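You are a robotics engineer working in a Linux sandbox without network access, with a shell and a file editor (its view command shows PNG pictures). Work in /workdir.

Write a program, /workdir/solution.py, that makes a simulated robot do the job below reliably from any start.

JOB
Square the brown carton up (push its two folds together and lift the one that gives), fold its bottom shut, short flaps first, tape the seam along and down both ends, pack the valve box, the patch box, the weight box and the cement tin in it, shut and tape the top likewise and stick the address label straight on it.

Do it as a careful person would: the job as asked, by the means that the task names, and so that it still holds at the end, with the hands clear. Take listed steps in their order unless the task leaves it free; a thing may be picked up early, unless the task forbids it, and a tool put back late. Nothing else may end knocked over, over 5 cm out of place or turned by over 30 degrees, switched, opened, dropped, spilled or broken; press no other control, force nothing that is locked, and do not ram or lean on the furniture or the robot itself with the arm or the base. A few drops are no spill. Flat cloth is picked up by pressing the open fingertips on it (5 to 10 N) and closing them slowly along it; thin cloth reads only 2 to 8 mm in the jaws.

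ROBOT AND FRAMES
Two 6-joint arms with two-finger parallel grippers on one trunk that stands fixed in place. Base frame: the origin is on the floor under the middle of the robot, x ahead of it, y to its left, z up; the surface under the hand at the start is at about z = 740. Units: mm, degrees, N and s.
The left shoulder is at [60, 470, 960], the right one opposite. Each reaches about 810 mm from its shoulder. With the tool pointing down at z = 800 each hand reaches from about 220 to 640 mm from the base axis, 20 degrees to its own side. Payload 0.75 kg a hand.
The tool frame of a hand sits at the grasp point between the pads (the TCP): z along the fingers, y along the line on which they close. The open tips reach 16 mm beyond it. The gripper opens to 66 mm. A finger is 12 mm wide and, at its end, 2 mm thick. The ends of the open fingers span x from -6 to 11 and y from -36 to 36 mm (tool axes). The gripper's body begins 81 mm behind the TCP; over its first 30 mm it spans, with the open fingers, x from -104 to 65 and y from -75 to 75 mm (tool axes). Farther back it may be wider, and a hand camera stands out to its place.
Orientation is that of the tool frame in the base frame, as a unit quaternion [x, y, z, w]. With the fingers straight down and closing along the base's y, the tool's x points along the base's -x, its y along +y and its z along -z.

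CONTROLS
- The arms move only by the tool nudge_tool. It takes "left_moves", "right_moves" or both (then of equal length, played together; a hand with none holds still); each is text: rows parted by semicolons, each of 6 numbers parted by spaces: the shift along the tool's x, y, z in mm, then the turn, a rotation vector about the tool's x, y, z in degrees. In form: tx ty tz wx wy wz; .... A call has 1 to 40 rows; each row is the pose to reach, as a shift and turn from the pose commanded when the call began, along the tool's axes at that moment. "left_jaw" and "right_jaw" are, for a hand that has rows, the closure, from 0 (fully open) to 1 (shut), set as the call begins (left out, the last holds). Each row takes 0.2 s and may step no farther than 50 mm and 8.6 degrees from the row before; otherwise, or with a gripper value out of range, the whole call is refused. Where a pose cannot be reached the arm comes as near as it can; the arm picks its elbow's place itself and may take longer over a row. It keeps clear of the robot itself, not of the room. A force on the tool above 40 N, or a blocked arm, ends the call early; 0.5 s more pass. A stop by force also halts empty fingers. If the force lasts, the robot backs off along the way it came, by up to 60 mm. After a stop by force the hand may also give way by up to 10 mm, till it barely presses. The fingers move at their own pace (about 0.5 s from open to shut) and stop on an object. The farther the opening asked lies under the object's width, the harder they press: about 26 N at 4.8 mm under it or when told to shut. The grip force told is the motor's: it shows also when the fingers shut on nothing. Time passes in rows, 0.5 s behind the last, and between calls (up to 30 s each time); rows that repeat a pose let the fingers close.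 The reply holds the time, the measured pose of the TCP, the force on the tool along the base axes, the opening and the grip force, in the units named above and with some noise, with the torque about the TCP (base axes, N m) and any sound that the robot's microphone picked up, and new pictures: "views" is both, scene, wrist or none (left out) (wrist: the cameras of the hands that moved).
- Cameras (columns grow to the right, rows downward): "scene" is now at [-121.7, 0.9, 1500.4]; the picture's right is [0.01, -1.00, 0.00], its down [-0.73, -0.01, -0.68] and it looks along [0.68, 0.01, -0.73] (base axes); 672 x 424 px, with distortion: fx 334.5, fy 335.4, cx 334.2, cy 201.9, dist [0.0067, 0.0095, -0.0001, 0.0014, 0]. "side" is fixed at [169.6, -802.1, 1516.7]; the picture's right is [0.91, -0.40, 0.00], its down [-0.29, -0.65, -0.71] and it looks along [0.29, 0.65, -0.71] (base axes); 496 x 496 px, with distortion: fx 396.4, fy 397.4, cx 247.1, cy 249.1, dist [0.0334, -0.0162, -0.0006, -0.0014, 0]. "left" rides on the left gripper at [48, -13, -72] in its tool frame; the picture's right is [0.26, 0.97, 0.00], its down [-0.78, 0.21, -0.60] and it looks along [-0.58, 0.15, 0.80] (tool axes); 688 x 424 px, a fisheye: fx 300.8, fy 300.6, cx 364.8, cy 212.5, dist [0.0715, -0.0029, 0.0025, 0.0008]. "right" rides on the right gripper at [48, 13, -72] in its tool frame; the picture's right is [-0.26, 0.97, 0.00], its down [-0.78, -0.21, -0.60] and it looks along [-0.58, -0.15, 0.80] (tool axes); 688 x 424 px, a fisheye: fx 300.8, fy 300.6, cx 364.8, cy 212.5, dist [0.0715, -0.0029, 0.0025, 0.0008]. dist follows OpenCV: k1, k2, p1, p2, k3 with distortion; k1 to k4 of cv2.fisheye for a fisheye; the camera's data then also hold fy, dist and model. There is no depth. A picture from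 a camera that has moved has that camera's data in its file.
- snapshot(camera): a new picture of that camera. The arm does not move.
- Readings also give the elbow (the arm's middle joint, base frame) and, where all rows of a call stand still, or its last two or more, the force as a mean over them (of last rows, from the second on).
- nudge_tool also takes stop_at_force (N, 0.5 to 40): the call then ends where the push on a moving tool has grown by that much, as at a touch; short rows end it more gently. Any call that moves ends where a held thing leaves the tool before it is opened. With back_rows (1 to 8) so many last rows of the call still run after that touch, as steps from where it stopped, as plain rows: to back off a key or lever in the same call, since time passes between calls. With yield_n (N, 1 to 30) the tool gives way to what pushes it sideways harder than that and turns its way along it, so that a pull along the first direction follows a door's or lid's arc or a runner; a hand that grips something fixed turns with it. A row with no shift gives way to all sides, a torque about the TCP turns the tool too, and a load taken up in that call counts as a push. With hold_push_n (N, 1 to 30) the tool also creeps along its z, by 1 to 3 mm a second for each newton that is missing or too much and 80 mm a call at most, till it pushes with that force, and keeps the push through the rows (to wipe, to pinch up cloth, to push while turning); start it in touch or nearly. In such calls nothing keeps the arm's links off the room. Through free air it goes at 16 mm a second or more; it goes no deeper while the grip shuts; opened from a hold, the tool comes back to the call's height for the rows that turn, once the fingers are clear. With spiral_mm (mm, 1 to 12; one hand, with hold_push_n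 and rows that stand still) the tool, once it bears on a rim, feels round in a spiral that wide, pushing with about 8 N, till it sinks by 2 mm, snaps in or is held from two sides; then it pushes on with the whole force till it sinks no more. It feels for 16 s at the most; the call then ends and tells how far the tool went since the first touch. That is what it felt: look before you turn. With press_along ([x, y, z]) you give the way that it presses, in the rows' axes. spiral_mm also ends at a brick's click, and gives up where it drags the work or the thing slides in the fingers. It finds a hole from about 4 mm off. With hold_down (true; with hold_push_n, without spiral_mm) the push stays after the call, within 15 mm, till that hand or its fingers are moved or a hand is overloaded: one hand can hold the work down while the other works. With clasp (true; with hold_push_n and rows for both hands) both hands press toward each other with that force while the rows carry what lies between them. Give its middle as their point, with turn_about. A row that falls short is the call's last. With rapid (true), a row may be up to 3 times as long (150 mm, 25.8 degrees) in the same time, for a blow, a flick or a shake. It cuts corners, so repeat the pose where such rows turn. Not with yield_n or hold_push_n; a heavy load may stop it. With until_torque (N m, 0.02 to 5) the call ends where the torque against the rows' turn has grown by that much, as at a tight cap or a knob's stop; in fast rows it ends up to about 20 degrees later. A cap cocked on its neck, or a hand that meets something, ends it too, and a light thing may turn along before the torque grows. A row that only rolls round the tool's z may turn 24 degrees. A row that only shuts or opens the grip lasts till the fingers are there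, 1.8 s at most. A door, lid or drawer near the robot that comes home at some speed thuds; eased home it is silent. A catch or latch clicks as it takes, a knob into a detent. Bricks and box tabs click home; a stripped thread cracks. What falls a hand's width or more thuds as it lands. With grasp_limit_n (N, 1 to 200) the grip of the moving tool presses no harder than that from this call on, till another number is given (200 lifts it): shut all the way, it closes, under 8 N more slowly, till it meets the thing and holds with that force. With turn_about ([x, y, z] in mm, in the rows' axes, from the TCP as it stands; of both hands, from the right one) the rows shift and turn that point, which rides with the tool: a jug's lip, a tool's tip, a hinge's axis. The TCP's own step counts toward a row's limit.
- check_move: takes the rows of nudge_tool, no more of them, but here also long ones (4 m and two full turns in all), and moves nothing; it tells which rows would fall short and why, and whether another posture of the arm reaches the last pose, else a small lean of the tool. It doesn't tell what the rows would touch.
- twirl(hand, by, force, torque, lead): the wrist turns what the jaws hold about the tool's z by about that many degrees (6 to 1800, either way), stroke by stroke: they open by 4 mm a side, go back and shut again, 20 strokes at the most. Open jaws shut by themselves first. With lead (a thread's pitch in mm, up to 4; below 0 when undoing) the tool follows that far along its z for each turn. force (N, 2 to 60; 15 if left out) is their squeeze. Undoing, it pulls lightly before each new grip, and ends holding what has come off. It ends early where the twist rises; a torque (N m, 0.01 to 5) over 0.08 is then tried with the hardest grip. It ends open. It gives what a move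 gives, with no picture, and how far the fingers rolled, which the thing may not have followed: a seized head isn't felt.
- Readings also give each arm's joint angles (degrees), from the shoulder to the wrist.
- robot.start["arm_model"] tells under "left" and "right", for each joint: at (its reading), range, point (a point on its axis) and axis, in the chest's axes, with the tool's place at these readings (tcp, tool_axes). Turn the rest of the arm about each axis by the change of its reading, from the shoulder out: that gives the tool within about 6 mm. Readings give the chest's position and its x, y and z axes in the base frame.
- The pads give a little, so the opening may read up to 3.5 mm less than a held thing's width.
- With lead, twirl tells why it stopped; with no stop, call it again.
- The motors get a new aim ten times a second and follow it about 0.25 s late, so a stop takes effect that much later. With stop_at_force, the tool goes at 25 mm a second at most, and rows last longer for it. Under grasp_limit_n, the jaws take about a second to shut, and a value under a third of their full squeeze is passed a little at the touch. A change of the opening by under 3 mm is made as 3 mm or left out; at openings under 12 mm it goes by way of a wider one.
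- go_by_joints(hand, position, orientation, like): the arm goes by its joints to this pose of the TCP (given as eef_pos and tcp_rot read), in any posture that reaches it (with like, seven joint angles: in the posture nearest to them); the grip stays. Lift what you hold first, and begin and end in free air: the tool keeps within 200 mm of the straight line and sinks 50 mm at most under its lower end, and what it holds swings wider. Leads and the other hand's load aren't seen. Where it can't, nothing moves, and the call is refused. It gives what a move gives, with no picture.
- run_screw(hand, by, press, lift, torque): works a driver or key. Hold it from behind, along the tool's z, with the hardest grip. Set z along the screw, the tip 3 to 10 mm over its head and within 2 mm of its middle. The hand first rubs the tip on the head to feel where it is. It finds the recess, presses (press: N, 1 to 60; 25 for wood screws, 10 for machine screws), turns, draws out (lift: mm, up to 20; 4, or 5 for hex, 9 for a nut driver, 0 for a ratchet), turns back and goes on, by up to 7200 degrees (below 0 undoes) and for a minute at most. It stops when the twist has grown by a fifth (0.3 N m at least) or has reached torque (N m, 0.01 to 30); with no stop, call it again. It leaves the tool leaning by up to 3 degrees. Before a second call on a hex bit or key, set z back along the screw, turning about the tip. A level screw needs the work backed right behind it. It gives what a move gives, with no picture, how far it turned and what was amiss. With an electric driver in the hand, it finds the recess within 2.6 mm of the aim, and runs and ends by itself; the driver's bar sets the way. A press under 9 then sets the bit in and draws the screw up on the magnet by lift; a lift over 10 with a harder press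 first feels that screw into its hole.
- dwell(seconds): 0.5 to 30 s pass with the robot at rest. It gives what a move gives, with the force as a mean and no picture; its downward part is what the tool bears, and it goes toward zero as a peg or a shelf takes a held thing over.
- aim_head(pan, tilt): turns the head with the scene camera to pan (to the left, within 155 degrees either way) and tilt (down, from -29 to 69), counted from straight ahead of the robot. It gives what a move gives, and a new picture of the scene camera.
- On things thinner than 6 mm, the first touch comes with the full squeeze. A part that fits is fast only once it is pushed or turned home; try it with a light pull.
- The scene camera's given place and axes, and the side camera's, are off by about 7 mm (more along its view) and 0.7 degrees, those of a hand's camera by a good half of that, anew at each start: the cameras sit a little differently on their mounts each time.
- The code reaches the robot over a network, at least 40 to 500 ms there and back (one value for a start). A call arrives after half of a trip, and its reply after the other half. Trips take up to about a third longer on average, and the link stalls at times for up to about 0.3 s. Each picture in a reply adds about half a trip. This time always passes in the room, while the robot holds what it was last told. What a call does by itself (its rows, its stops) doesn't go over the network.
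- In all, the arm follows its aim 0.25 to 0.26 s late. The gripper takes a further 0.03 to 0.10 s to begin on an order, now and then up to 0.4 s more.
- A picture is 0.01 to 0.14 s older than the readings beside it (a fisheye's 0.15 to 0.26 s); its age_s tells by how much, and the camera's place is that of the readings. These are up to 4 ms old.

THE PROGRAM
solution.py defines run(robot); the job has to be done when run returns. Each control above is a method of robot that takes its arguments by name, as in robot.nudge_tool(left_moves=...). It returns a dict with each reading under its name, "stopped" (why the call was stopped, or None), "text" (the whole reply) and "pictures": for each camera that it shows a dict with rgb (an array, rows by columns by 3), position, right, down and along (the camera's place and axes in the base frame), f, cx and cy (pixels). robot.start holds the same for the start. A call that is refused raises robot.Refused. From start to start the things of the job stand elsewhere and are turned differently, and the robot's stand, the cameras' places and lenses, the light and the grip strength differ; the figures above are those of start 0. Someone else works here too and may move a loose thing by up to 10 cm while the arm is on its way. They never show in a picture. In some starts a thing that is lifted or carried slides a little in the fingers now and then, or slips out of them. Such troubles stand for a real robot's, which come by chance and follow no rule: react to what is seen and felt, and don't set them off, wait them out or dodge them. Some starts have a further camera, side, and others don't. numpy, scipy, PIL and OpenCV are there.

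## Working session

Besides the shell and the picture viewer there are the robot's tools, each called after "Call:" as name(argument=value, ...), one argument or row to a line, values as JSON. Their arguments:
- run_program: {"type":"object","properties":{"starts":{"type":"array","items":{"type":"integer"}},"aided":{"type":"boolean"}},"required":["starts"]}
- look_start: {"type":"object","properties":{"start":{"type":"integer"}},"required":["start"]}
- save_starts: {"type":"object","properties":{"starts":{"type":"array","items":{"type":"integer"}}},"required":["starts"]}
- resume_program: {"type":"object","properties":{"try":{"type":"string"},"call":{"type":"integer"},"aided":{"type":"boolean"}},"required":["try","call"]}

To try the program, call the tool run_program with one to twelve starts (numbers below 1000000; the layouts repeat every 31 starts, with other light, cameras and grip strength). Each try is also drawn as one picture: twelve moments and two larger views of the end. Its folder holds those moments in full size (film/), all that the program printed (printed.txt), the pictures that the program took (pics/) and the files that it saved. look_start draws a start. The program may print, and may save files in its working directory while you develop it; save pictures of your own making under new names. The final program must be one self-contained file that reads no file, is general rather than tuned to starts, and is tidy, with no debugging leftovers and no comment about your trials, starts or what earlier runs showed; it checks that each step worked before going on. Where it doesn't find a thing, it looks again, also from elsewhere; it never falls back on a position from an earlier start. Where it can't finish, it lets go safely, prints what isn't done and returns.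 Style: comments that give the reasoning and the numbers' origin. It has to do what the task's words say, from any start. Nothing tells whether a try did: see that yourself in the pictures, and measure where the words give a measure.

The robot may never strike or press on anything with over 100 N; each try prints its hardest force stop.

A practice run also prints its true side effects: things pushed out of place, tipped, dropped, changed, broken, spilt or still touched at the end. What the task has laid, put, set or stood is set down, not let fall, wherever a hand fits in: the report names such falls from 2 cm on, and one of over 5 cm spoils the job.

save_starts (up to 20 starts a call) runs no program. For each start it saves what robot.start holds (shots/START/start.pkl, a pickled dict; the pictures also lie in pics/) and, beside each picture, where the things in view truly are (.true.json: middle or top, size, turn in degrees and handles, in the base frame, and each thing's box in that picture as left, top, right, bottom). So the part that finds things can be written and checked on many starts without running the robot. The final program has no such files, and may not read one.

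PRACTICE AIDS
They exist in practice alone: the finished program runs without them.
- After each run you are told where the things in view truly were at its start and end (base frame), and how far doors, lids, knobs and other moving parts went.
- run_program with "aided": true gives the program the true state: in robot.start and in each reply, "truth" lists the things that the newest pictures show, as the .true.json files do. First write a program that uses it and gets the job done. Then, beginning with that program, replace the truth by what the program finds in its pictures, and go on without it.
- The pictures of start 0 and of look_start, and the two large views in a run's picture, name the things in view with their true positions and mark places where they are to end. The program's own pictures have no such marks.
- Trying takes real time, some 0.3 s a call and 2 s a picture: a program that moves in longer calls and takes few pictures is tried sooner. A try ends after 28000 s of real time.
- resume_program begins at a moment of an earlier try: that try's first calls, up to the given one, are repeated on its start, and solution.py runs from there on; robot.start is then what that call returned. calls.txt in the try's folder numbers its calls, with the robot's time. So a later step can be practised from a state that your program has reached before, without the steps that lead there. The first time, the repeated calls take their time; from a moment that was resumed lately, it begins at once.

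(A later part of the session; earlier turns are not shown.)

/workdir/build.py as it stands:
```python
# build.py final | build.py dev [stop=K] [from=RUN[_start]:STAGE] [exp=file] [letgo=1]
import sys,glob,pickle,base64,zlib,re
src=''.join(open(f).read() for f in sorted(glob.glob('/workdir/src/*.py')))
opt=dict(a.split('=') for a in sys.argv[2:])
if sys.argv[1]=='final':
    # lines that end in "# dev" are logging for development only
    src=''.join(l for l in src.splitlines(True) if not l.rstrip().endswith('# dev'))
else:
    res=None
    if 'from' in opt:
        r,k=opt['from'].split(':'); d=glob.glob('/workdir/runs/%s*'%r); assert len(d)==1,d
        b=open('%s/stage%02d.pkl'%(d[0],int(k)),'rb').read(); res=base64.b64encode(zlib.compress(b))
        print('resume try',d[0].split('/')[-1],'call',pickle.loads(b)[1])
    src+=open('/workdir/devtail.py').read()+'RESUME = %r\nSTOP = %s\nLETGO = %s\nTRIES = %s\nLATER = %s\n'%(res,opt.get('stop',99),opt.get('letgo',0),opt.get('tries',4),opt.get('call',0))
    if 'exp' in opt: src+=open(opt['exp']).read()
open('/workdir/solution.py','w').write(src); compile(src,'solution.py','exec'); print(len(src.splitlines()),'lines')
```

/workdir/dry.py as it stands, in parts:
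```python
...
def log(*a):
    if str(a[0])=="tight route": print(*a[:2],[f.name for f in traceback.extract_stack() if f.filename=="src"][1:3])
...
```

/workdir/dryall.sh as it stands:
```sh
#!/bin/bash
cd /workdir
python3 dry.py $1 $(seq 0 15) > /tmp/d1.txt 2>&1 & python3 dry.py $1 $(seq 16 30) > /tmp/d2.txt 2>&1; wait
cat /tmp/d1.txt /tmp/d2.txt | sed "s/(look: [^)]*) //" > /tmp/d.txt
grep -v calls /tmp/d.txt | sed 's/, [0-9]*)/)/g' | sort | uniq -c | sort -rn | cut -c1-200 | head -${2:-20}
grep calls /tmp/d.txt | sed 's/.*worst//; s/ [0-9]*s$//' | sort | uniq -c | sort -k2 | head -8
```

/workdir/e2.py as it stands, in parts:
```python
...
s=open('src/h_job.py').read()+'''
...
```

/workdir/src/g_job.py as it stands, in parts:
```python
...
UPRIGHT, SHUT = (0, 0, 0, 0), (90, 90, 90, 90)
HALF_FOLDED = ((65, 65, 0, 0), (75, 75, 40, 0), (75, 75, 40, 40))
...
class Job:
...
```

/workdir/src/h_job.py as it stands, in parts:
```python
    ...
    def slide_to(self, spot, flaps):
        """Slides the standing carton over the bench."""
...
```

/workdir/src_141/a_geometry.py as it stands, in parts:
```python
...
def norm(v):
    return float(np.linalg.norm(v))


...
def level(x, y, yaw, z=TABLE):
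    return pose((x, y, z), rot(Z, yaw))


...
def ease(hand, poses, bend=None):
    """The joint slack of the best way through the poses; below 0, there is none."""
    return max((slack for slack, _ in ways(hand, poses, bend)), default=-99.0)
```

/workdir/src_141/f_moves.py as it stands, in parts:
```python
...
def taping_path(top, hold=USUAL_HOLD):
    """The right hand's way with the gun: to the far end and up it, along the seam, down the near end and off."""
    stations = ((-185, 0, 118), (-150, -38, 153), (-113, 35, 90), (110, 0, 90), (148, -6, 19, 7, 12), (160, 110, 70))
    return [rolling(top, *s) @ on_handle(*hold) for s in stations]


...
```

```bash
cd /workdir && cat > exp43.py <<'EOF'
_fl = Job.fold_long; DONE = set(); _sb = Job.slide_back
def near_label(self, x, y): return norm(self.label[:2, 3] - (x, y)) < 9
def fold_long(self, begun=False):
    side = round(self.top[2, 3])
    if near_label(self, 592, 48) and side not in DONE:
        DONE.add(side); s = self.taping_spot
        bad = level(max(s[0, 3] + 14, 412), -172, 51, s[2, 3]); log("FORCING", bad[:2, 3])
        try: self.slide_to(bad, HALF_FOLDED[0])
        except Trouble: pass
        log("forced ease", ease(R, taping_path(self.top), 1))
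    return _fl(self, begun)
def slide_back(self):
    for at_, off in (((577, 86), (425, -158, 38)), ((549, 187), (378, -205, 38)), ((555, 14), (428, -200, 38))):
        if near_label(self, *at_) and "sb" not in DONE and not self.goods:
            DONE.add("sb"); log("FORCING", off); self.slide_to(level(*off), UPRIGHT); log("FORCED")
    return _sb(self)
Job.fold_long = fold_long; Job.slide_back = slide_back
EOF
python3 build.py dev tries=6 letgo=1 && ./dryall.sh 2>&1 | tail -5; python3 build.py dev tries=6 letgo=1 exp=exp43.py
```

```text
2858 lines
      1 8 FAILED make room no room to square the carton up
      1  (-1, 'left', ['make_room', 'rearrange'])
     27  (0, 'left', ['fold_long', 'move'])
      2  (2, 'left', ['fold_long', 'move'])
      1  (36, 'left', ['<lambda>', 'back_off'])
2875 lines
```

Call:
run_program(
  starts=[118,119,120,121,122,123],
  aided=true,
)

```text
start 118: the program ran to its end; ended at 824 s after 436 calls; force stops 0; side effects: none; picture: runs/143_start118/film.png
truly, at the start (base frame, mm): brown carton middle [419.0, -111.0, 742.0], turned -82.0 degrees; valve box middle [364.0, 70.0, 761.0], turned 11.0 degrees; brown carton inside top [375.0, -117.0, 828.0], turned -82.0 degrees; patch box middle [320.0, 213.0, 756.0], turned -4.0 degrees; weight box middle [319.0, 361.0, 757.0], turned -83.0 degrees; cement tin middle [432.0, 289.0, 766.0], turned 92.0 degrees; address label middle [520.0, 164.0, 815.0], turned -83.0 degrees; brown carton left bottom flap middle [325.0, -88.0, 749.0], turned to 0.0 degrees (shut 90.0, open 0.0); brown carton front bottom flap middle [326.0, -124.0, 742.0], turned to 0.0 degrees (shut 90.0, open 0.0); brown carton left wall middle [414.0, -76.0, 749.0], turned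 to 2.0 degrees (shut 90.0, open 0.0); brown carton back bottom flap middle [349.0, -292.0, 752.0], turned to 0.0 degrees (shut 90.0, open 0.0); brown carton back wall middle [442.0, -279.0, 752.0], turned to 178.0 degrees (shut 90.0, open 0.0); brown carton left top flap middle [503.0, -64.0, 749.0], turned to 0.0 degrees (shut 90.0, open 0.0); brown carton front top flap middle [512.0, -98.0, 742.0], turned to 0.0 degrees (shut 90.0, open 0.0); brown carton right bottom flap middle [358.0, -326.0, 745.0], turned to -0.0 degrees (shut 90.0, open 0.0); brown carton right wall middle [447.0, -314.0, 745.0], turned to 2.0 degrees (shut 90.0, open 0.0)
truly, at the end (base frame, mm): brown carton middle [312.0, -236.0, 876.0], turned -51.0 degrees; valve box middle [551.0, 297.0, 761.0], turned 45.0 degrees; brown carton inside top [379.0, -181.0, 921.0], turned -51.0 degrees; patch box middle [325.0, 252.0, 756.0], turned 0.0 degrees; weight box middle [319.0, 361.0, 757.0], turned -83.0 degrees; cement tin middle [432.0, 289.0, 766.0], turned 92.0 degrees; address label middle [520.0, 164.0, 815.0], turned -83.0 degrees; brown carton right bottom flap middle [430.0, -242.0, 923.0], turned to 90.0 degrees (shut 90.0, open 0.0); brown carton right wall middle [457.0, -276.0, 876.0], turned to 89.2 degrees (shut 90.0, open 0.0); brown carton front bottom flap middle [345.0, -208.0, 927.0], turned to 90.2 degrees (shut 90.0, open 0.0); brown carton back bottom flap middle [414.0, -155.0, 927.0], turned to 90.3 degrees (shut 90.0, open 0.0); brown carton left bottom flap middle [330.0, -121.0, 923.0], turned to 90.0 degrees (shut 90.0, open 0.0); brown carton back wall middle [448.0, -127.0, 876.0], turned to 90.8 degrees (shut 90.0, open 0.0); brown carton right top flap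 middle [457.0, -277.0, 787.0], turned to -1.2 degrees (shut 90.0, open 0.0); red tape gun middle [371.0, -476.0, 787.0], turned -1.0 degrees
truly, parts that move: brown carton left bottom flap turns from 90 (shut) to 0 (open) degrees: 0 at the start, 0 to 110.7 on the way, 90 at the end; brown carton front bottom flap turns from 90 (shut) to 0 (open) degrees: 0 at the start, 0 to 90.3 on the way, 90.2 at the end; brown carton left wall turns from 90 (shut) to 0 (open) degrees: 2 at the start, 2 to 133.6 on the way, 89.2 at the end; brown carton back bottom flap turns from 90 (shut) to 0 (open) degrees: 0 at the start, -3 to 90.3 on the way, 90.3 at the end; brown carton back wall turns from 90 (shut) to 0 (open) degrees: 178 at the start, 46.4 to 178 on the way, 90.8 at the end; brown carton left top flap turns from 90 (shut) to 0 (open) degrees: 0 at the start, -0.3 to 0 on the way, -0.3 at the end; brown carton front top flap turns from 90 (shut) to 0 (open) degrees: 0 at the start, -2.2 to 1.1 on the way, 1 at the end; brown carton right bottom flap turns from 90 (shut) to 0 (open) degrees: -0 at the start, -0 to 121.9 on the way, 90 at the end
again: the right hand has lost what it held [('finish_taping', 2500), ('put_gun_back', 2345), ('travel', 1258)]
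Trying again, as the right hand has lost what it held.
again: the tape gun can't be put in its place [('finish_taping', 2500), ('put_gun_back', 2356), ('fetch_gun', 2286)]
Trying again, as the tape gun can't be put in its place.
again: the tape gun can't be put in its place [('finish_taping', 2500), ('put_gun_back', 2356), ('fetch_gun', 2286)]
Trying again, as the tape gun can't be put in its place.
again: the tape gun can't be put in its place [('finish_taping', 2500), ('put_gun_back', 2356), ('fetch_gun', 2286)]
Trying again, as the tape gun can't be put in its place.
again: the tape gun can't be put in its place [('finish_taping', 2500), ('put_gun_back', 2356), ('fetch_gun', 2286)]
Trying again, as the tape gun can't be put in its place.
again: the tape gun can't be put in its place [('finish_taping', 2500), ('put_gun_back', 2356), ('fetch_gun', 2286)]
FAILED 8 put the gun back and check the bottom's tape Trouble("the tape gun can't be put in its place")

start 119: the program ran to its end; ended at 1243 s after 656 calls; force stops 0; side effects: none; picture: runs/143_start119/film.png
truly, at the start (base frame, mm): brown carton middle [438.0, -158.0, 742.0], turned -104.0 degrees; valve box middle [376.0, 105.0, 761.0], turned -75.0 degrees; brown carton inside top [395.0, -147.0, 828.0], turned -104.0 degrees; patch box middle [347.0, 258.0, 756.0], turned 142.0 degrees; weight box middle [529.0, 217.0, 757.0], turned 47.0 degrees; cement tin middle [478.0, 73.0, 766.0], turned -132.0 degrees; address label middle [585.0, 82.0, 815.0], turned -100.0 degrees; brown carton left bottom flap middle [360.0, -102.0, 749.0], turned to 0.0 degrees (shut 90.0, open 0.0); brown carton front bottom flap middle [347.0, -135.0, 742.0], turned to 0.0 degrees (shut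 90.0, open 0.0); brown carton back bottom flap middle [306.0, -300.0, 752.0], turned to 0.0 degrees (shut 90.0, open 0.0); brown carton left wall middle [447.0, -124.0, 749.0], turned to 2.0 degrees (shut 90.0, open 0.0); brown carton back wall middle [397.0, -323.0, 752.0], turned to 178.0 degrees (shut 90.0, open 0.0); brown carton right bottom flap middle [301.0, -335.0, 745.0], turned to -0.0 degrees (shut 90.0, open 0.0); brown carton right wall middle [388.0, -357.0, 745.0], turned to 2.0 degrees (shut 90.0, open 0.0); brown carton left top flap middle [534.0, -146.0, 749.0], turned to 0.0 degrees (shut 90.0, open 0.0); brown carton front top flap middle [529.0, -181.0, 742.0], turned to 0.0 degrees (shut 90.0, open 0.0)
truly, at the end (base frame, mm): brown carton middle [491.0, -118.0, 792.0], turned -53.0 degrees; valve box middle [505.0, -190.0, 768.0], turned -63.0 degrees; brown carton inside top [422.0, -171.0, 748.0], turned -53.0 degrees; patch box middle [374.0, -165.0, 763.0], turned 130.0 degrees; weight box middle [436.0, -122.0, 764.0], turned -52.0 degrees; cement tin middle [432.0, -232.0, 773.0], turned -143.0 degrees; address label middle [462.0, -150.0, 845.0], turned -143.0 degrees; brown carton right top flap middle [471.0, -236.0, 839.0], turned to 90.0 degrees (shut 90.0, open 0.0); brown carton back top flap middle [391.0, -202.0, 843.0], turned to 90.2 degrees (shut 90.0, open 0.0); brown carton front top flap middle [457.0, -145.0, 843.0], turned to 90.3 degrees (shut 90.0, open 0.0); brown carton right wall middle [498.0, -270.0, 792.0], turned to 88.2 degrees (shut 90.0, open 0.0)
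truly, parts that move: brown carton left bottom flap turns from 90 (shut) to 0 (open) degrees: 0 at the start, 0 to 112.5 on the way, 89.7 at the end; brown carton front bottom flap turns from 90 (shut) to 0 (open) degrees: 0 at the start, 0 to 90.3 on the way, 90 at the end; brown carton back bottom flap turns from 90 (shut) to 0 (open) degrees: 0 at the start, -1.4 to 90.3 on the way, 90 at the end; brown carton left wall turns from 90 (shut) to 0 (open) degrees: 2 at the start, 2 to 132.9 on the way, 88.2 at the end; brown carton back wall turns from 90 (shut) to 0 (open) degrees: 178 at the start, 47.1 to 178 on the way, 91.8 at the end; brown carton right bottom flap turns from 90 (shut) to 0 (open) degrees: -0 at the start, -0 to 118.8 on the way, 89.7 at the end; brown carton right wall turns from 90 (shut) to 0 (open) degrees: 2 at the start, 2 to 132.9 on the way, 88.2 at the end; brown carton left top flap turns from 90 (shut) to 0 (open) degrees: 0 at the start, 0 to 115.8 on the way, 90 at the end
reached step 21

start 120: the program ran to its end; ended at 1545 s after 695 calls; force stops 0; side effects: none; picture: runs/143_start120/film.png
truly, at the start (base frame, mm): valve box middle [310.0, -1.0, 761.0], turned -17.0 degrees; brown carton inside top [383.0, -189.0, 828.0], turned -103.0 degrees; patch box middle [321.0, 117.0, 756.0], turned 119.0 degrees; weight box middle [422.0, 90.0, 757.0], turned 16.0 degrees; cement tin middle [407.0, -4.0, 766.0], turned 113.0 degrees; address label middle [559.0, 18.0, 815.0], turned -70.0 degrees; brown carton back wall middle [388.0, -364.0, 752.0], turned to 178.0 degrees (shut 90.0, open 0.0); brown carton left wall middle [435.0, -165.0, 749.0], turned to 2.0 degrees (shut 90.0, open 0.0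); brown carton back top flap middle [479.0, -386.0, 752.0], turned to 0.0 degrees (shut 90.0, open 0.0); brown carton front top flap middle [518.0, -220.0, 742.0], turned to 0.0 degrees (shut 90.0, open 0.0); brown carton back bottom flap middle [297.0, -343.0, 752.0], turned to 0.0 degrees (shut 90.0, open 0.0); brown carton left top flap middle [522.0, -185.0, 749.0], turned to 0.0 degrees (shut 90.0, open 0.0); brown carton right wall middle [380.0, -399.0, 745.0], turned to 2.0 degrees (shut 90.0, open 0.0); brown carton front bottom flap middle [335.0, -178.0, 742.0], turned to 0.0 degrees (shut 90.0, open 0.0); brown carton left bottom flap middle [347.0, -144.0, 749.0], turned to 0.0 degrees (shut 90.0, open 0.0); brown carton right top flap middle [468.0, -419.0, 745.0], turned to -0.0 degrees (shut 90.0, open 0.0)
truly, at the end (base frame, mm): brown carton middle [472.0, -124.0, 792.0], turned -51.0 degrees; valve box middle [471.0, -198.0, 768.0], turned -54.0 degrees; brown carton inside top [405.0, -179.0, 748.0], turned -51.0 degrees; patch box middle [350.0, -169.0, 763.0], turned 129.0 degrees; weight box middle [406.0, -122.0, 764.0], turned 133.0 degrees; cement tin middle [408.0, -245.0, 773.0], turned 115.0 degrees; address label middle [444.0, -157.0, 845.0], turned -140.0 degrees; brown carton right top flap middle [455.0, -240.0, 839.0], turned to 90.0 degrees (shut 90.0, open 0.0); brown carton back top flap middle [372.0, -207.0, 843.0], turned to 90.1 degrees (shut 90.0, open 0.0); brown carton front top flap middle [439.0, -151.0, 843.0], turned to 90.3 degrees (shut 90.0, open 0.0); brown carton right wall middle [482.0, -273.0, 792.0], turned to 89.7 degrees (shut 90.0, open 0.0); brown carton left top flap middle [355.0, -118.0, 839.0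], turned to 90.0 degrees (shut 90.0, open 0.0)
truly, parts that move: brown carton back wall turns from 90 (shut) to 0 (open) degrees: 178 at the start, 45 to 178 on the way, 90.3 at the end; brown carton left wall turns from 90 (shut) to 0 (open) degrees: 2 at the start, 2 to 135 on the way, 89.7 at the end; brown carton back top flap turns from 90 (shut) to 0 (open) degrees: 0 at the start, -3.8 to 90.3 on the way, 90.1 at the end; brown carton front top flap turns from 90 (shut) to 0 (open) degrees: 0 at the start, -1.2 to 90.3 on the way, 90.3 at the end; brown carton back bottom flap turns from 90 (shut) to 0 (open) degrees: 0 at the start, -1.2 to 90.3 on the way, 90 at the end; brown carton left top flap turns from 90 (shut) to 0 (open) degrees: 0 at the start, 0 to 116.2 on the way, 90 at the end; brown carton right wall turns from 90 (shut) to 0 (open) degrees: 2 at the start, 2 to 135 on the way, 89.7 at the end; brown carton front bottom flap turns from 90 (shut) to 0 (open) degrees: 0 at the start, 0 to 90.3 on the way, 90 at the end
reached step 21

start 121: the program ran to its end; ended at 1389 s after 646 calls; force stops 0; side effects: none; picture: runs/143_start121/film.png
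truly, at the start (base frame, mm): brown carton middle [440.0, -215.0, 742.0], turned -90.0 degrees; valve box middle [321.0, -2.0, 761.0], turned 17.0 degrees; brown carton inside top [395.0, -215.0, 828.0], turned -90.0 degrees; patch box middle [306.0, 87.0, 756.0], turned 172.0 degrees; weight box middle [437.0, 145.0, 757.0], turned -31.0 degrees; cement tin middle [424.0, -18.0, 766.0], turned 8.0 degrees; address label middle [555.0, 30.0, 815.0], turned -90.0 degrees; brown carton back bottom flap middle [346.0, -385.0, 752.0], turned to 0.0 degrees (shut 90.0, open 0.0); brown carton back wall middle [440.0, -385.0, 752.0], turned to 178.0 degrees (shut 90.0, open 0.0); brown carton front bottom flap middle [346.0, -215.0, 742.0], turned to 0.0 degrees (shut 90.0, open 0.0); brown carton right bottom flap middle [350.0, -420.0, 745.0], turned to -0.0 degrees (shut 90.0, open 0.0); brown carton left bottom flap middle [350.0, -180.0, 749.0], turned to 0.0 degrees (shut 90.0, open 0.0); brown carton right wall middle [440.0, -420.0, 745.0], turned to 2.0 degrees (shut 90.0, open 0.0); brown carton left wall middle [440.0, -180.0, 749.0], turned to 2.0 degrees (shut 90.0, open 0.0); brown carton back top flap middle [534.0, -385.0, 752.0], turned to 0.0 degrees (shut 90.0, open 0.0); spare tape roll middle [470.0, 250.0, 764.0], turned -90.0 degrees
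truly, at the end (base frame, mm): brown carton middle [459.0, -133.0, 792.0], turned -53.0 degrees; valve box middle [454.0, -207.0, 768.0], turned 123.0 degrees; brown carton inside top [390.0, -186.0, 748.0], turned -53.0 degrees; patch box middle [335.0, -189.0, 763.0], turned 129.0 degrees; weight box middle [394.0, -134.0, 764.0], turned 129.0 degrees; cement tin middle [388.0, -248.0, 773.0], turned -48.0 degrees; address label middle [428.0, -166.0, 845.0], turned -141.0 degrees; brown carton right top flap middle [438.0, -250.0, 839.0], turned to 90.0 degrees (shut 90.0, open 0.0); brown carton back top flap middle [357.0, -215.0, 843.0], turned to 90.1 degrees (shut 90.0, open 0.0); brown carton front top flap middle [425.0, -160.0, 843.0], turned to 90.3 degrees (shut 90.0, open 0.0); brown carton right wall middle [465.0, -284.0, 792.0], turned to 88.8 degrees (shut 90.0, open 0.0)
truly, parts that move: brown carton back bottom flap turns from 90 (shut) to 0 (open) degrees: 0 at the start, -0.8 to 90.3 on the way, 90 at the end; brown carton back wall turns from 90 (shut) to 0 (open) degrees: 178 at the start, 46.6 to 178 on the way, 91.2 at the end; brown carton front bottom flap turns from 90 (shut) to 0 (open) degrees: 0 at the start, -0.2 to 90.3 on the way, 90 at the end; brown carton right bottom flap turns from 90 (shut) to 0 (open) degrees: -0 at the start, -0 to 122.2 on the way, 89.7 at the end; brown carton left bottom flap turns from 90 (shut) to 0 (open) degrees: 0 at the start, 0 to 111.7 on the way, 89.7 at the end; brown carton right wall turns from 90 (shut) to 0 (open) degrees: 2 at the start, 2 to 133.4 on the way, 88.8 at the end; brown carton left wall turns from 90 (shut) to 0 (open) degrees: 2 at the start, 2 to 133.4 on the way, 88.8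 at the end; brown carton back top flap turns from 90 (shut) to 0 (open) degrees: 0 at the start, 0 to 90.3 on the way, 90.1 at the end
again: the patch box isn't in the jaws [('make_room', 1960), ('rearrange', 1951), ('take', 1912)]
Trying again, as the patch box isn't in the jaws.
reached step 21

start 122: the program ran to its end; ended at 1629 s after 837 calls; force stops 0; side effects: none; picture: runs/143_start122/film.png
truly, at the start (base frame, mm): valve box middle [355.0, 37.0, 761.0], turned 76.0 degrees; brown carton inside top [487.0, -156.0, 828.0], turned -90.0 degrees; patch box middle [380.0, 197.0, 756.0], turned 2.0 degrees; weight box middle [509.0, 167.0, 757.0], turned 4.0 degrees; cement tin middle [459.0, 40.0, 766.0], turned 43.0 degrees; address label middle [588.0, 49.0, 815.0], turned -81.0 degrees; brown carton left bottom flap middle [442.0, -121.0, 749.0], turned to 0.0 degrees (shut 90.0, open 0.0); brown carton front bottom flap middle [438.0, -156.0, 742.0], turned to 0.0 degrees (shut 90.0, open 0.0); brown carton back bottom flap middle [437.0, -326.0, 752.0], turned to 0.0 degrees (shut 90.0, open 0.0); brown carton left wall middle [532.0, -121.0, 749.0], turned to 2.0 degrees (shut 90.0, open 0.0); spare tape roll middle [520.0, 300.0, 764.0], turned -90.0 degrees
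truly, at the end (base frame, mm): brown carton middle [473.0, -132.0, 792.0], turned -55.0 degrees; valve box middle [474.0, -206.0, 768.0], turned -59.0 degrees; brown carton inside top [403.0, -182.0, 748.0], turned -55.0 degrees; patch box middle [352.0, -174.0, 763.0], turned -53.0 degrees; weight box middle [420.0, -137.0, 763.0], turned -53.0 degrees; cement tin middle [408.0, -247.0, 773.0], turned 54.0 degrees; address label middle [444.0, -162.0, 845.0], turned -145.0 degrees; brown carton right top flap middle [449.0, -249.0, 839.0], turned to 90.0 degrees (shut 90.0, open 0.0); brown carton back top flap middle [370.0, -212.0, 843.0], turned to 90.1 degrees (shut 90.0, open 0.0); brown carton front top flap middle [438.0, -157.0, 843.0], turned to 90.3 degrees (shut 90.0, open 0.0); brown carton right wall middle [475.0, -284.0, 792.0], turned to 87.9 degrees (shut 90.0, open 0.0); brown carton left top flap middle [360.0, -119.0, 839.0], turned to 90.0 degrees (shut 90.0, open 0.0)
truly, parts that move: brown carton left bottom flap turns from 90 (shut) to 0 (open) degrees: 0 at the start, 0 to 111.3 on the way, 89.7 at the end; brown carton front bottom flap turns from 90 (shut) to 0 (open) degrees: 0 at the start, -0.8 to 90.3 on the way, 90 at the end; brown carton back bottom flap turns from 90 (shut) to 0 (open) degrees: 0 at the start, -1.7 to 90.3 on the way, 90 at the end; brown carton left wall turns from 90 (shut) to 0 (open) degrees: 2 at the start, 2 to 132.6 on the way, 87.9 at the end; brown carton right bottom flap turns from 90 (shut) to 0 (open) degrees: -0 at the start, -0.1 to 122.8 on the way, 89.7 at the end; brown carton right wall turns from 90 (shut) to 0 (open) degrees: 2 at the start, 2 to 132.6 on the way, 87.9 at the end; brown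 carton back wall turns from 90 (shut) to 0 (open) degrees: 178 at the start, 47.4 to 178 on the way, 92.1 at the end; brown carton right top flap turns from 90 (shut) to 0 (open) degrees: -0 at the start, -0.1 to 116.7 on the way, 90 at the end
again: the flap isn't in the fingers [('fold_long', 2869), ('fold_long', 2194), ('pinch', 2093)]
Trying again, as the flap isn't in the fingers.
reached step 21

start 123: the program ran to its end; ended at 1369 s after 686 calls; force stops 0; side effects: none; picture: runs/143_start123/film.png
truly, at the start (base frame, mm): brown carton middle [422.0, -121.0, 742.0], turned -88.0 degrees; valve box middle [309.0, 78.0, 761.0], turned -156.0 degrees; brown carton inside top [377.0, -123.0, 828.0], turned -88.0 degrees; patch box middle [336.0, 202.0, 756.0], turned 124.0 degrees; weight box middle [451.0, 237.0, 757.0], turned 159.0 degrees; cement tin middle [414.0, 82.0, 766.0], turned 55.0 degrees; address label middle [551.0, 187.0, 815.0], turned -96.0 degrees; label feeder middle [577.0, 184.0, 777.0], turned -96.0 degrees; spare tape roll middle [470.0, 350.0, 764.0], turned -90.0 degrees; brown carton left wall middle [420.0, -86.0, 749.0], turned to 2.0 degrees (shut 90.0, open 0.0); brown carton left bottom flap middle [330.0, -90.0, 749.0], turned to 0.0 degrees (shut 90.0, open 0.0); brown carton left top flap middle [510.0, -82.0, 749.0], turned to 0.0 degrees (shut 90.0, open 0.0); brown carton front bottom flap middle [328.0, -125.0, 742.0], turned to 0.0 degrees (shut 90.0, open 0.0); brown carton front top flap middle [516.0, -117.0, 742.0], turned to 0.0 degrees (shut 90.0, open 0.0); brown carton back bottom flap middle [335.0, -295.0, 752.0], turned to 0.0 degrees (shut 90.0, open 0.0); brown carton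 right bottom flap middle [341.0, -330.0, 745.0], turned to -0.0 degrees (shut 90.0, open 0.0)
truly, at the end (base frame, mm): brown carton middle [461.0, -132.0, 792.0], turned -52.0 degrees; valve box middle [466.0, -212.0, 768.0], turned -56.0 degrees; brown carton inside top [393.0, -186.0, 748.0], turned -52.0 degrees; patch box middle [344.0, -191.0, 763.0], turned 132.0 degrees; weight box middle [406.0, -136.0, 764.0], turned 132.0 degrees; cement tin middle [405.0, -259.0, 773.0], turned 70.0 degrees; address label middle [438.0, -165.0, 845.0], turned -141.0 degrees; brown carton right top flap middle [442.0, -251.0, 839.0], turned to 90.0 degrees (shut 90.0, open 0.0); brown carton back top flap middle [362.0, -217.0, 843.0], turned to 90.1 degrees (shut 90.0, open 0.0); brown carton front top flap middle [427.0, -159.0, 843.0], turned to 90.3 degrees (shut 90.0, open 0.0); brown carton right wall middle [470.0, -284.0, 792.0], turned to 88.1 degrees (shut 90.0, open 0.0); brown carton left top flap middle [347.0, -125.0, 839.0], turned to 90.0 degrees (shut 90.0, open 0.0)
truly, parts that move: brown carton left wall turns from 90 (shut) to 0 (open) degrees: 2 at the start, 2 to 131.8 on the way, 88.1 at the end; brown carton left bottom flap turns from 90 (shut) to 0 (open) degrees: 0 at the start, 0 to 116.1 on the way, 89.7 at the end; brown carton left top flap turns from 90 (shut) to 0 (open) degrees: 0 at the start, 0 to 117 on the way, 90 at the end; brown carton front bottom flap turns from 90 (shut) to 0 (open) degrees: 0 at the start, 0 to 90.3 on the way, 90 at the end; brown carton front top flap turns from 90 (shut) to 0 (open) degrees: 0 at the start, -1.1 to 90.3 on the way, 90.3 at the end; brown carton back bottom flap turns from 90 (shut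) to 0 (open) degrees: 0 at the start, -1.3 to 90.3 on the way, 90 at the end; brown carton right bottom flap turns from 90 (shut) to 0 (open) degrees: -0 at the start, -0 to 118.8 on the way, 89.7 at the end; brown carton right wall turns from 90 (shut) to 0 (open) degrees: 2 at the start, 2 to 131.8 on the way, 88.1 at the end
reached step 21
```

```bash
cd /workdir; awk '/done 7 /{f=1} f' runs/143_start118/log.txt | cut -c1-220 | head -70; grep -n "def see_gun" -B2 -A150 src/h_job.py | sed -n 1,150p | cut -d- -f2- 
```

```text
#285 === done 7 tape the bottom cpu 6 t 560.9
#285 seam hold [66.2 76.3 57.1]
#288 held [  49.4   -0.7 -202.3  -10.2    0.1] 0.87 w 21.8 roller [ -2.  162.8 104.7]
#289 nudge_tool stopped in row 27 (right hand): the held thing left the tool; the commanded pose is now th heard: thud [0.0, 0.1, 1.1] [-2.0, -0.3, -2.5]
#289 PRINT again: the right hand has lost what it held [('finish_taping', 2500), ('put_gun_back', 2345), ('travel', 1258)]
#289 PRINT Trying again, as the right hand has lost what it held.
#289 seam hold [334.1 287.6 352.3]
#316 PRINT again: the tape gun can't be put in its place [('finish_taping', 2500), ('put_gun_back', 2356), ('fetch_gun', 2286)]
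#316 PRINT Trying again, as the tape gun can't be put in its place.
#316 seam hold [328.2 327.2 365.8]
#339 PRINT again: the tape gun can't be put in its place [('finish_taping', 2500), ('put_gun_back', 2356), ('fetch_gun', 2286)]
#339 PRINT Trying again, as the tape gun can't be put in its place.
#339 seam hold [327.2 360.6 369.4]
#362 PRINT again: the tape gun can't be put in its place [('finish_taping', 2500), ('put_gun_back', 2356), ('fetch_gun', 2286)]
#362 PRINT Trying again, as the tape gun can't be put in its place.
#362 seam hold [325.2 394.7 375.5]
#385 PRINT again: the tape gun can't be put in its place [('finish_taping', 2500), ('put_gun_back', 2356), ('fetch_gun', 2286)]
#385 PRINT Trying again, as the tape gun can't be put in its place.
#385 seam hold [323.9 428.7 380.5]
#408 PRINT again: the tape gun can't be put in its place [('finish_taping', 2500), ('put_gun_back', 2356), ('fetch_gun', 2286)]
#408 FAILED 8 put the gun back and check the bottom's tape Trouble("the tape gun can't be put in its place") [('attempt', 1660), ('finish_taping', 2500), ('put_gun_back', 2356), ('fetch_gun', 2286)]
#408 seam hold [321.2 463.8 390.8]
    # ------------------------------------------------------------ taping

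4:    def see_gun(self, *views):
        """Looks for the gun lying as it should: in the given pictures, and then in the head's and the right hand's."""
        gun = next((gun for gun in map(find_gun, itertools.chain(views, self.bot.views(R, RIGHT_SPOTS[:2]))) if gun is not None), None)
        if gun is not None:
            self.note_gun(gun)
        return gun is not None

    def fetching_way(self, gun):
        """Straight to its place if there are reach and room for that, and else part of the way."""
        def margin(path):
            return min(ease(R, path), self.room.clearance(hand_balls(R, path, 50), skip=("gun",)))

        hands = list(itertools.product((0, 20, -20), (1, -1)))
        whole = max((fetching(gun, self.gun_home, along, *hand, extra) for along in (-270, -252, -234) for hand in hands for extra in (0, 360)),
                    key=lambda path: min(8, margin(path)))
        return whole if margin(whole) > 2 else max((pulling(gun, self.gun_home, *hand) for hand in hands), key=margin)

    def gun_is_home(self, mm=30):
        """The jaws may turn it by up to 12 degrees."""
        return self.gun_home is None or np.all(gap(self.gun @ pose(GUN_CENTRE), self.gun_home @ pose(GUN_CENTRE)) < vec(mm, 20))

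    def fetch_gun(self):
        """Makes sure that the gun lies where it belongs; it may have slipped out of the hand."""
        bot = self.bot
        for _ in range(4):
            gun = next((gun for gun in map(find_gun_anyhow, bot.views(R, RIGHT_SPOTS)) if gun is not None), None)
            if gun is None:
                break
            self.note_gun(gun)
            if self.gun_is_home():
                return
            bot.travel(R, self.fetching_way(gun))
            bot.grip({R: 50}, 3)
            closer = find_gun_anyhow(bot.see(R))
            self.note_gun(gun if closer is None else closer)
            path = self.fetching_way(self.gun)
            bot.travel(R, path)
            bot.settle(R)
            bot.move({R: path[1]}, mm=12)
            del self.room.solids["gun"]
            bot.grip({R: 0}, 7, grasp_limit_n=200)
            rep("tail", [R])  # dev
            if abs(bot.arm[R].width - 22) < 5:
                bot.move({R: path[2:]}, mm=12, deg=5)
            bot.grip({R: 50})
            bot.move({R: backed(bot.arm[R].aim, 90)}, mm=20)
        raise Trouble("the tape gun can't be put in its place")

    def see_held_gun(self):
        """The gun shifts in the jaws under load, so its place in them is taken anew before each stretch."""
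        bot, arm = self.bot, self.bot.arm[R]
        bot.grip({R: 0}, 1)
        view, model, fits = bot.see(R), held_gun_model(arm.pose), []
        for along in (-196, -208, -184):
            guesses = grid((37, 43, 49, 55), [0], [along], (-20, -14, -8, -2), range(-8, 13, 4))
            fits += [fit_edges([view], model, guess, (4, 0.7, 5, 5, 5), (24, 12, 6, 3)) for guess in guesses]
            x, support = max(fits, key=lambda f: f[1])
            log("held", x, "%.2f" % support, "w", arm.width, "roller", (inv(self.top) @ arm.pose @ inv(on_handle(*x)))[:3, 3])  # dev
            if support > 0.72:
                break
        if support < 0.58:
            raise Trouble("the tape gun isn't seen in the hand")
        self.hold = x
        arm.carry(placed(inv(on_handle(*x)), GUN_BALLS))

    def take_gun(self):
        bot, arm = self.bot, self.bot.arm[R]
        if "gun" not in self.room.solids:
            self.fetch_gun()
        for _ in range(3):
            before = self.gun
            bot.travel(R, gun_path(before), 1)
            bot.grip({R: OPEN}, 2)
            if not self.see_gun(bot.see(R)):
                del self.room.solids["gun"]
                raise Trouble("the tape gun isn't seen")
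            if gap(before, self.gun)[0] < 30:
                break
        # Its place is where it was first found, or where someone has put it since.
        if self.gun_home is None or not self.gun_is_home(42):
            self.gun_home = self.gun
        path = gun_path(self.gun)
        bot.travel(R, path[1:], 1)
        bot.settle(R)
        bot.move({R: path[2]}, mm=12)
        bot.settle(R)
        # A light grip lets the gun swing to its stop as it is lifted; only then is it gripped hard.
        bot.grip({R: 0}, 7, grasp_limit_n=14)
        if abs(arm.width - 22) > 5:
            raise Trouble("the tape gun's handle isn't in the jaws")
        del self.room.solids["gun"]
        self.hold = USUAL_HOLD
        arm.carry(placed(inv(on_handle(*self.hold)), GUN_BALLS))
        bot.move({R: path[3]}, mm=12, rest=2)
        bot.grip({R: 0}, grasp_limit_n=200)
        self.see_held_gun()

    def put_gun_back(self):
        bot, arm = self.bot, self.bot.arm[R]
        if arm.load is not None:
            if not self.holding_shut():
                bot.clear_off(L)
            with contextlib.suppress(Trouble):
                self.see_held_gun()
            path = laying_down(self.gun_home, self.hold)
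            bot.travel(R, [shifted(path[0], 50 * Z)] + path, 1)
            bot.settle(R)
            for tool in path:
                bot.move({R: tool}, mm=8)
                if arm.lag(-Z) > 8:
                    break
            rep("laid", [R])  # dev
            arm.load = None
            bot.grip({R: OPEN})
            bot.move({R: backed(arm.aim, 90)}, mm=20)
        if self.gun_home is not None:
            self.fetch_gun()

    def roller(self):
        """Where the roller has got to on the carton."""
        return (inv(self.top) @ self.bot.arm[R].pose @ inv(on_handle(*self.hold)))[:3, 3]

    def roll(self, *stations, mm=8):
        """Takes the roller through stations (as for rolling). Tells whether tape was heard coming off."""
        bot, arm = self.bot, self.bot.arm[R]
        bot.heard.clear()
        bot.move({R: [rolling(self.top, *s) @ on_handle(*self.hold) for s in stations]}, mm=mm, deg=4)
        log(vec(*stations[-1]), "lag", self.top[:3, :3].T @ (arm.pose - arm.aim)[:3, 3], "at", self.roller(), arm.width, *self.bot.heard)  # dev
        # As the handle twists in the jaws it pries them open, by 3 mm at some 15 degrees.
        if arm.width > arm.load_width + 3:
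            raise Trouble("the tape gun has caught on something")
        return "rip" in bot.heard

    def grip_gives(self):
        return self.bot.arm[R].width > self.bot.arm[R].load_width + 0.5

    def overpressed(self, way):
        """The tape takes from 3 to 5 N on; at about twice that the carton slides. At the near end the joints'
        friction makes for 2 mm more of lag."""
        return self.bot.arm[R].lag(self.top[:3, :3] @ way) > 9 + 2 * (way[1] < 0) or self.grip_gives()

    def hover(self, *stations):
        self.roll(*stations, mm=16)
        self.bot.settle(R)
        self.see_held_gun()

    def at_far_end(self, along, height):
        """The station there. The more squarely the gun points at a wall, the harder it can press before it twists in
```

```bash
cd /workdir && ls runs/143_start118/s*.png | sed 's/.*\///; s/.png//' | tr '\n' ' '; cd runs/143_start118; F=$(ls s29*.png s30*.png s31[0-6]*.png | head -9); python3 ../../mont.py ../../v/a.png 3 0.75 $F; cd ../..; grep -n "^def find_gun" -A34 src/d_things.py; grep -n "def views" -A24 src/*.py | cut -d- -f3-
```

```text
s037_scene s038_scene s040_scene s042_scene s044_scene s046_scene s048_scene s051_left s068_left s085_scene s094_scene s116_scene s118_scene s121_scene s124_scene s129_scene s136_scene s141_scene s144_scene s147_scene s157_scene s162_scene s168_scene s173_scene s184_scene s188_scene s192_scene s195_scene s198_scene s202_scene s205_scene s212_scene s215_scene s219_right s223_right s232_right s235_right s239_right s248_right s267_right s283_scene s288_right s297_scene s301_right s304_right s307_right s310_right s313_right s316_right s321_scene s324_right s327_right s330_right s333_right s336_right s339_right s344_scene s347_right s350_right s353_right s356_right s359_right s362_right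 s367_scene s370_right s373_right s376_right s379_right s382_right s385_right s390_scene s393_right s396_right s399_right s402_right s405_right s408_right s413_scene s416_right s419_right s422_right s425_right s428_right s431_right 125:def find_gun(view):
126-    """The gun's frame from its red handle and its red hub, or None."""
127-    outlines = blobs(view, "red")
128-    handles, hubs = (fit_patches(view, outlines, shape - shape.mean(0) * (1, 1, 0), GUN_MIDDLE, lambda p: p[1] < -150, yaws)
129-                     for shape, yaws in ((HANDLE, (-50, 0, 50)), (HUB, (0,))))
130-    apart = (HUB.mean(0) - HANDLE.mean(0)) * (1, 1, 0)
131-    pairs = [(a + b + abs(norm(hub[:3, 3] - handle[:3, 3]) - norm(apart)), handle[:3, 3], hub[:3, 3])
132-             for a, handle in handles for b, hub in hubs if b < 5]
133-    miss, handle, hub = min(pairs, key=lambda p: p[0], default=(99, None, None))
134-    if miss > 20:
135-        return None
136-    turn = rot(Z, math.degrees(math.atan2(*(hub - handle)[1::-1]) - math.atan2(apart[1], apart[0])))
137-    return pose((handle + hub) / 2 - turn @ (HUB.mean(0) + HANDLE.mean(0)) * (0.5, 0.5, 0), turn)
138-
139-
140-def find_fallen_gun(view):
141-    """The gun's frame, or None. Its handle leaves four ways for it to lie, and the roll's orange tells which.
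142-    Only the roll's outer half counts, as a plate covers the rest from one side."""
143-    roll, found = np.vstack([ring(-105, 59, radius, (-20, 20), 20) for radius in (30, 46)]), []
144-    for miss, handle in fit_patches(view, blobs(view, "red"), HANDLE - HANDLE.mean(0), GUN_MIDDLE, lambda p: p[1] < -50, (0, 60, 120)):
145-        for turn in (np.eye(3), rot(X, 180), rot(Y, 180), rot(Z, 180)) if miss < 5 else ():
146-            gun = handle @ pose(r=turn) @ pose(-HANDLE.mean(0))
147-            pixels = view.pixel(at(gun, roll[roll[:, 1] > 65]))
148-            found.append((np.mean(view.holds(pixels) & (view.read(pixels)[:, :2].sum(1) > WOOD.sum() + 0.15)), gun))
149-    orange, gun = max(found, key=lambda f: f[0], default=(0, None))
150-    return gun if orange > 0.6 else None
151-
152-
153:def find_gun_anyhow(view):
154-    gun = find_gun(view)
155-    return find_fallen_gun(view) if gun is None else gun
156-
157-
158-def looks_shut(view, top):
159-    """A shut end is evenly lit (its log brightness spreads by 0.02 to 0.06), while an open one is not (0.2 or more)."""
160-    return view.read(view.pixel(at(top, grid((-65, -45, 45, 65), range(-90, 91, 20), [0]))))[:, 2].std() < 0.14
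161-
162-
163-def tape_marks(view, top, spots):
164-    """By how much the tape's orange (0.1 to 0.3 on top, 0.5 to 1 on the walls) shows at each spot of the seam."""
165-    points = at(top, spots[:, None] + grid((-52, -42, 42, 52, -9, 9), [0], [0]))
166-    pixels = view.pixel(points)
167-    tones, free = view.read(pixels), unhidden(view.eye, at(top, spots), tube(top, ON_BOTTOM, 0, (90,) * 4)[1])
168-    warmth = tones[..., :2].sum(2)
169-    return (warmth[:, 4:].mean(1) - np.median(warmth[:, :4], axis=1)) * (free & np.all(view.holds(pixels) & (warmth > 0.2), 1))
170-
171-
172-def rim(radius, height, first, last):
173-    points = [(-105 + radius * cos(a), 59 + radius * sin(a), height) for a in np.linspace(first, last, 1 + (last - first) // 12)]
174-    return list(zip(points, points[1:]))
175-
176-
177-def held_gun_model(tool):
178-    """The rims of the tape roll, as far as the holding hand's camera sees them. x: as for on_handle."""
179-    lines = np.array(rim(55, 24, 100, 290) + rim(38, 24, 110, 280) + rim(55, -24, 140, 260))
180-    handle = np.array([[(-295, 21, 17), (-166, 21, 17), (-166, 45, 17), (-295, 45, 17)]])
181-    return lambda x: tuple(at(tool @ inv(on_handle(*x)), part) for part in (lines, handle))
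182-
183-
184-def label_model(height):
185-    def model(x):
186-        sheet = at(level(*x, height), np.array([(1, 1, 0), (1, -1, 0), (-1, -1, 0), (-1, 1, 0)]) * (*LABEL_HALF, 0))
187-        return np.array(outline_of(sheet)), []
src/e_room.py:239:    def views(self, hand, spots):
        """The head's picture; then, for as long as more are asked for, the hand's from over each spot (x, y)."""
        self.clear_off(hand)
        yield self.see()
        for spot in (vec(*spot, TABLE) for spot in spots):
            home = unit((SHOULDER[hand] - spot) * (1, 1, 0))
            view = self.look_from(hand, [spot + 340 * Z + off * home for off in (20, 70, 120, 170, 220)], spot)
            if view is not None:
                yield view
```

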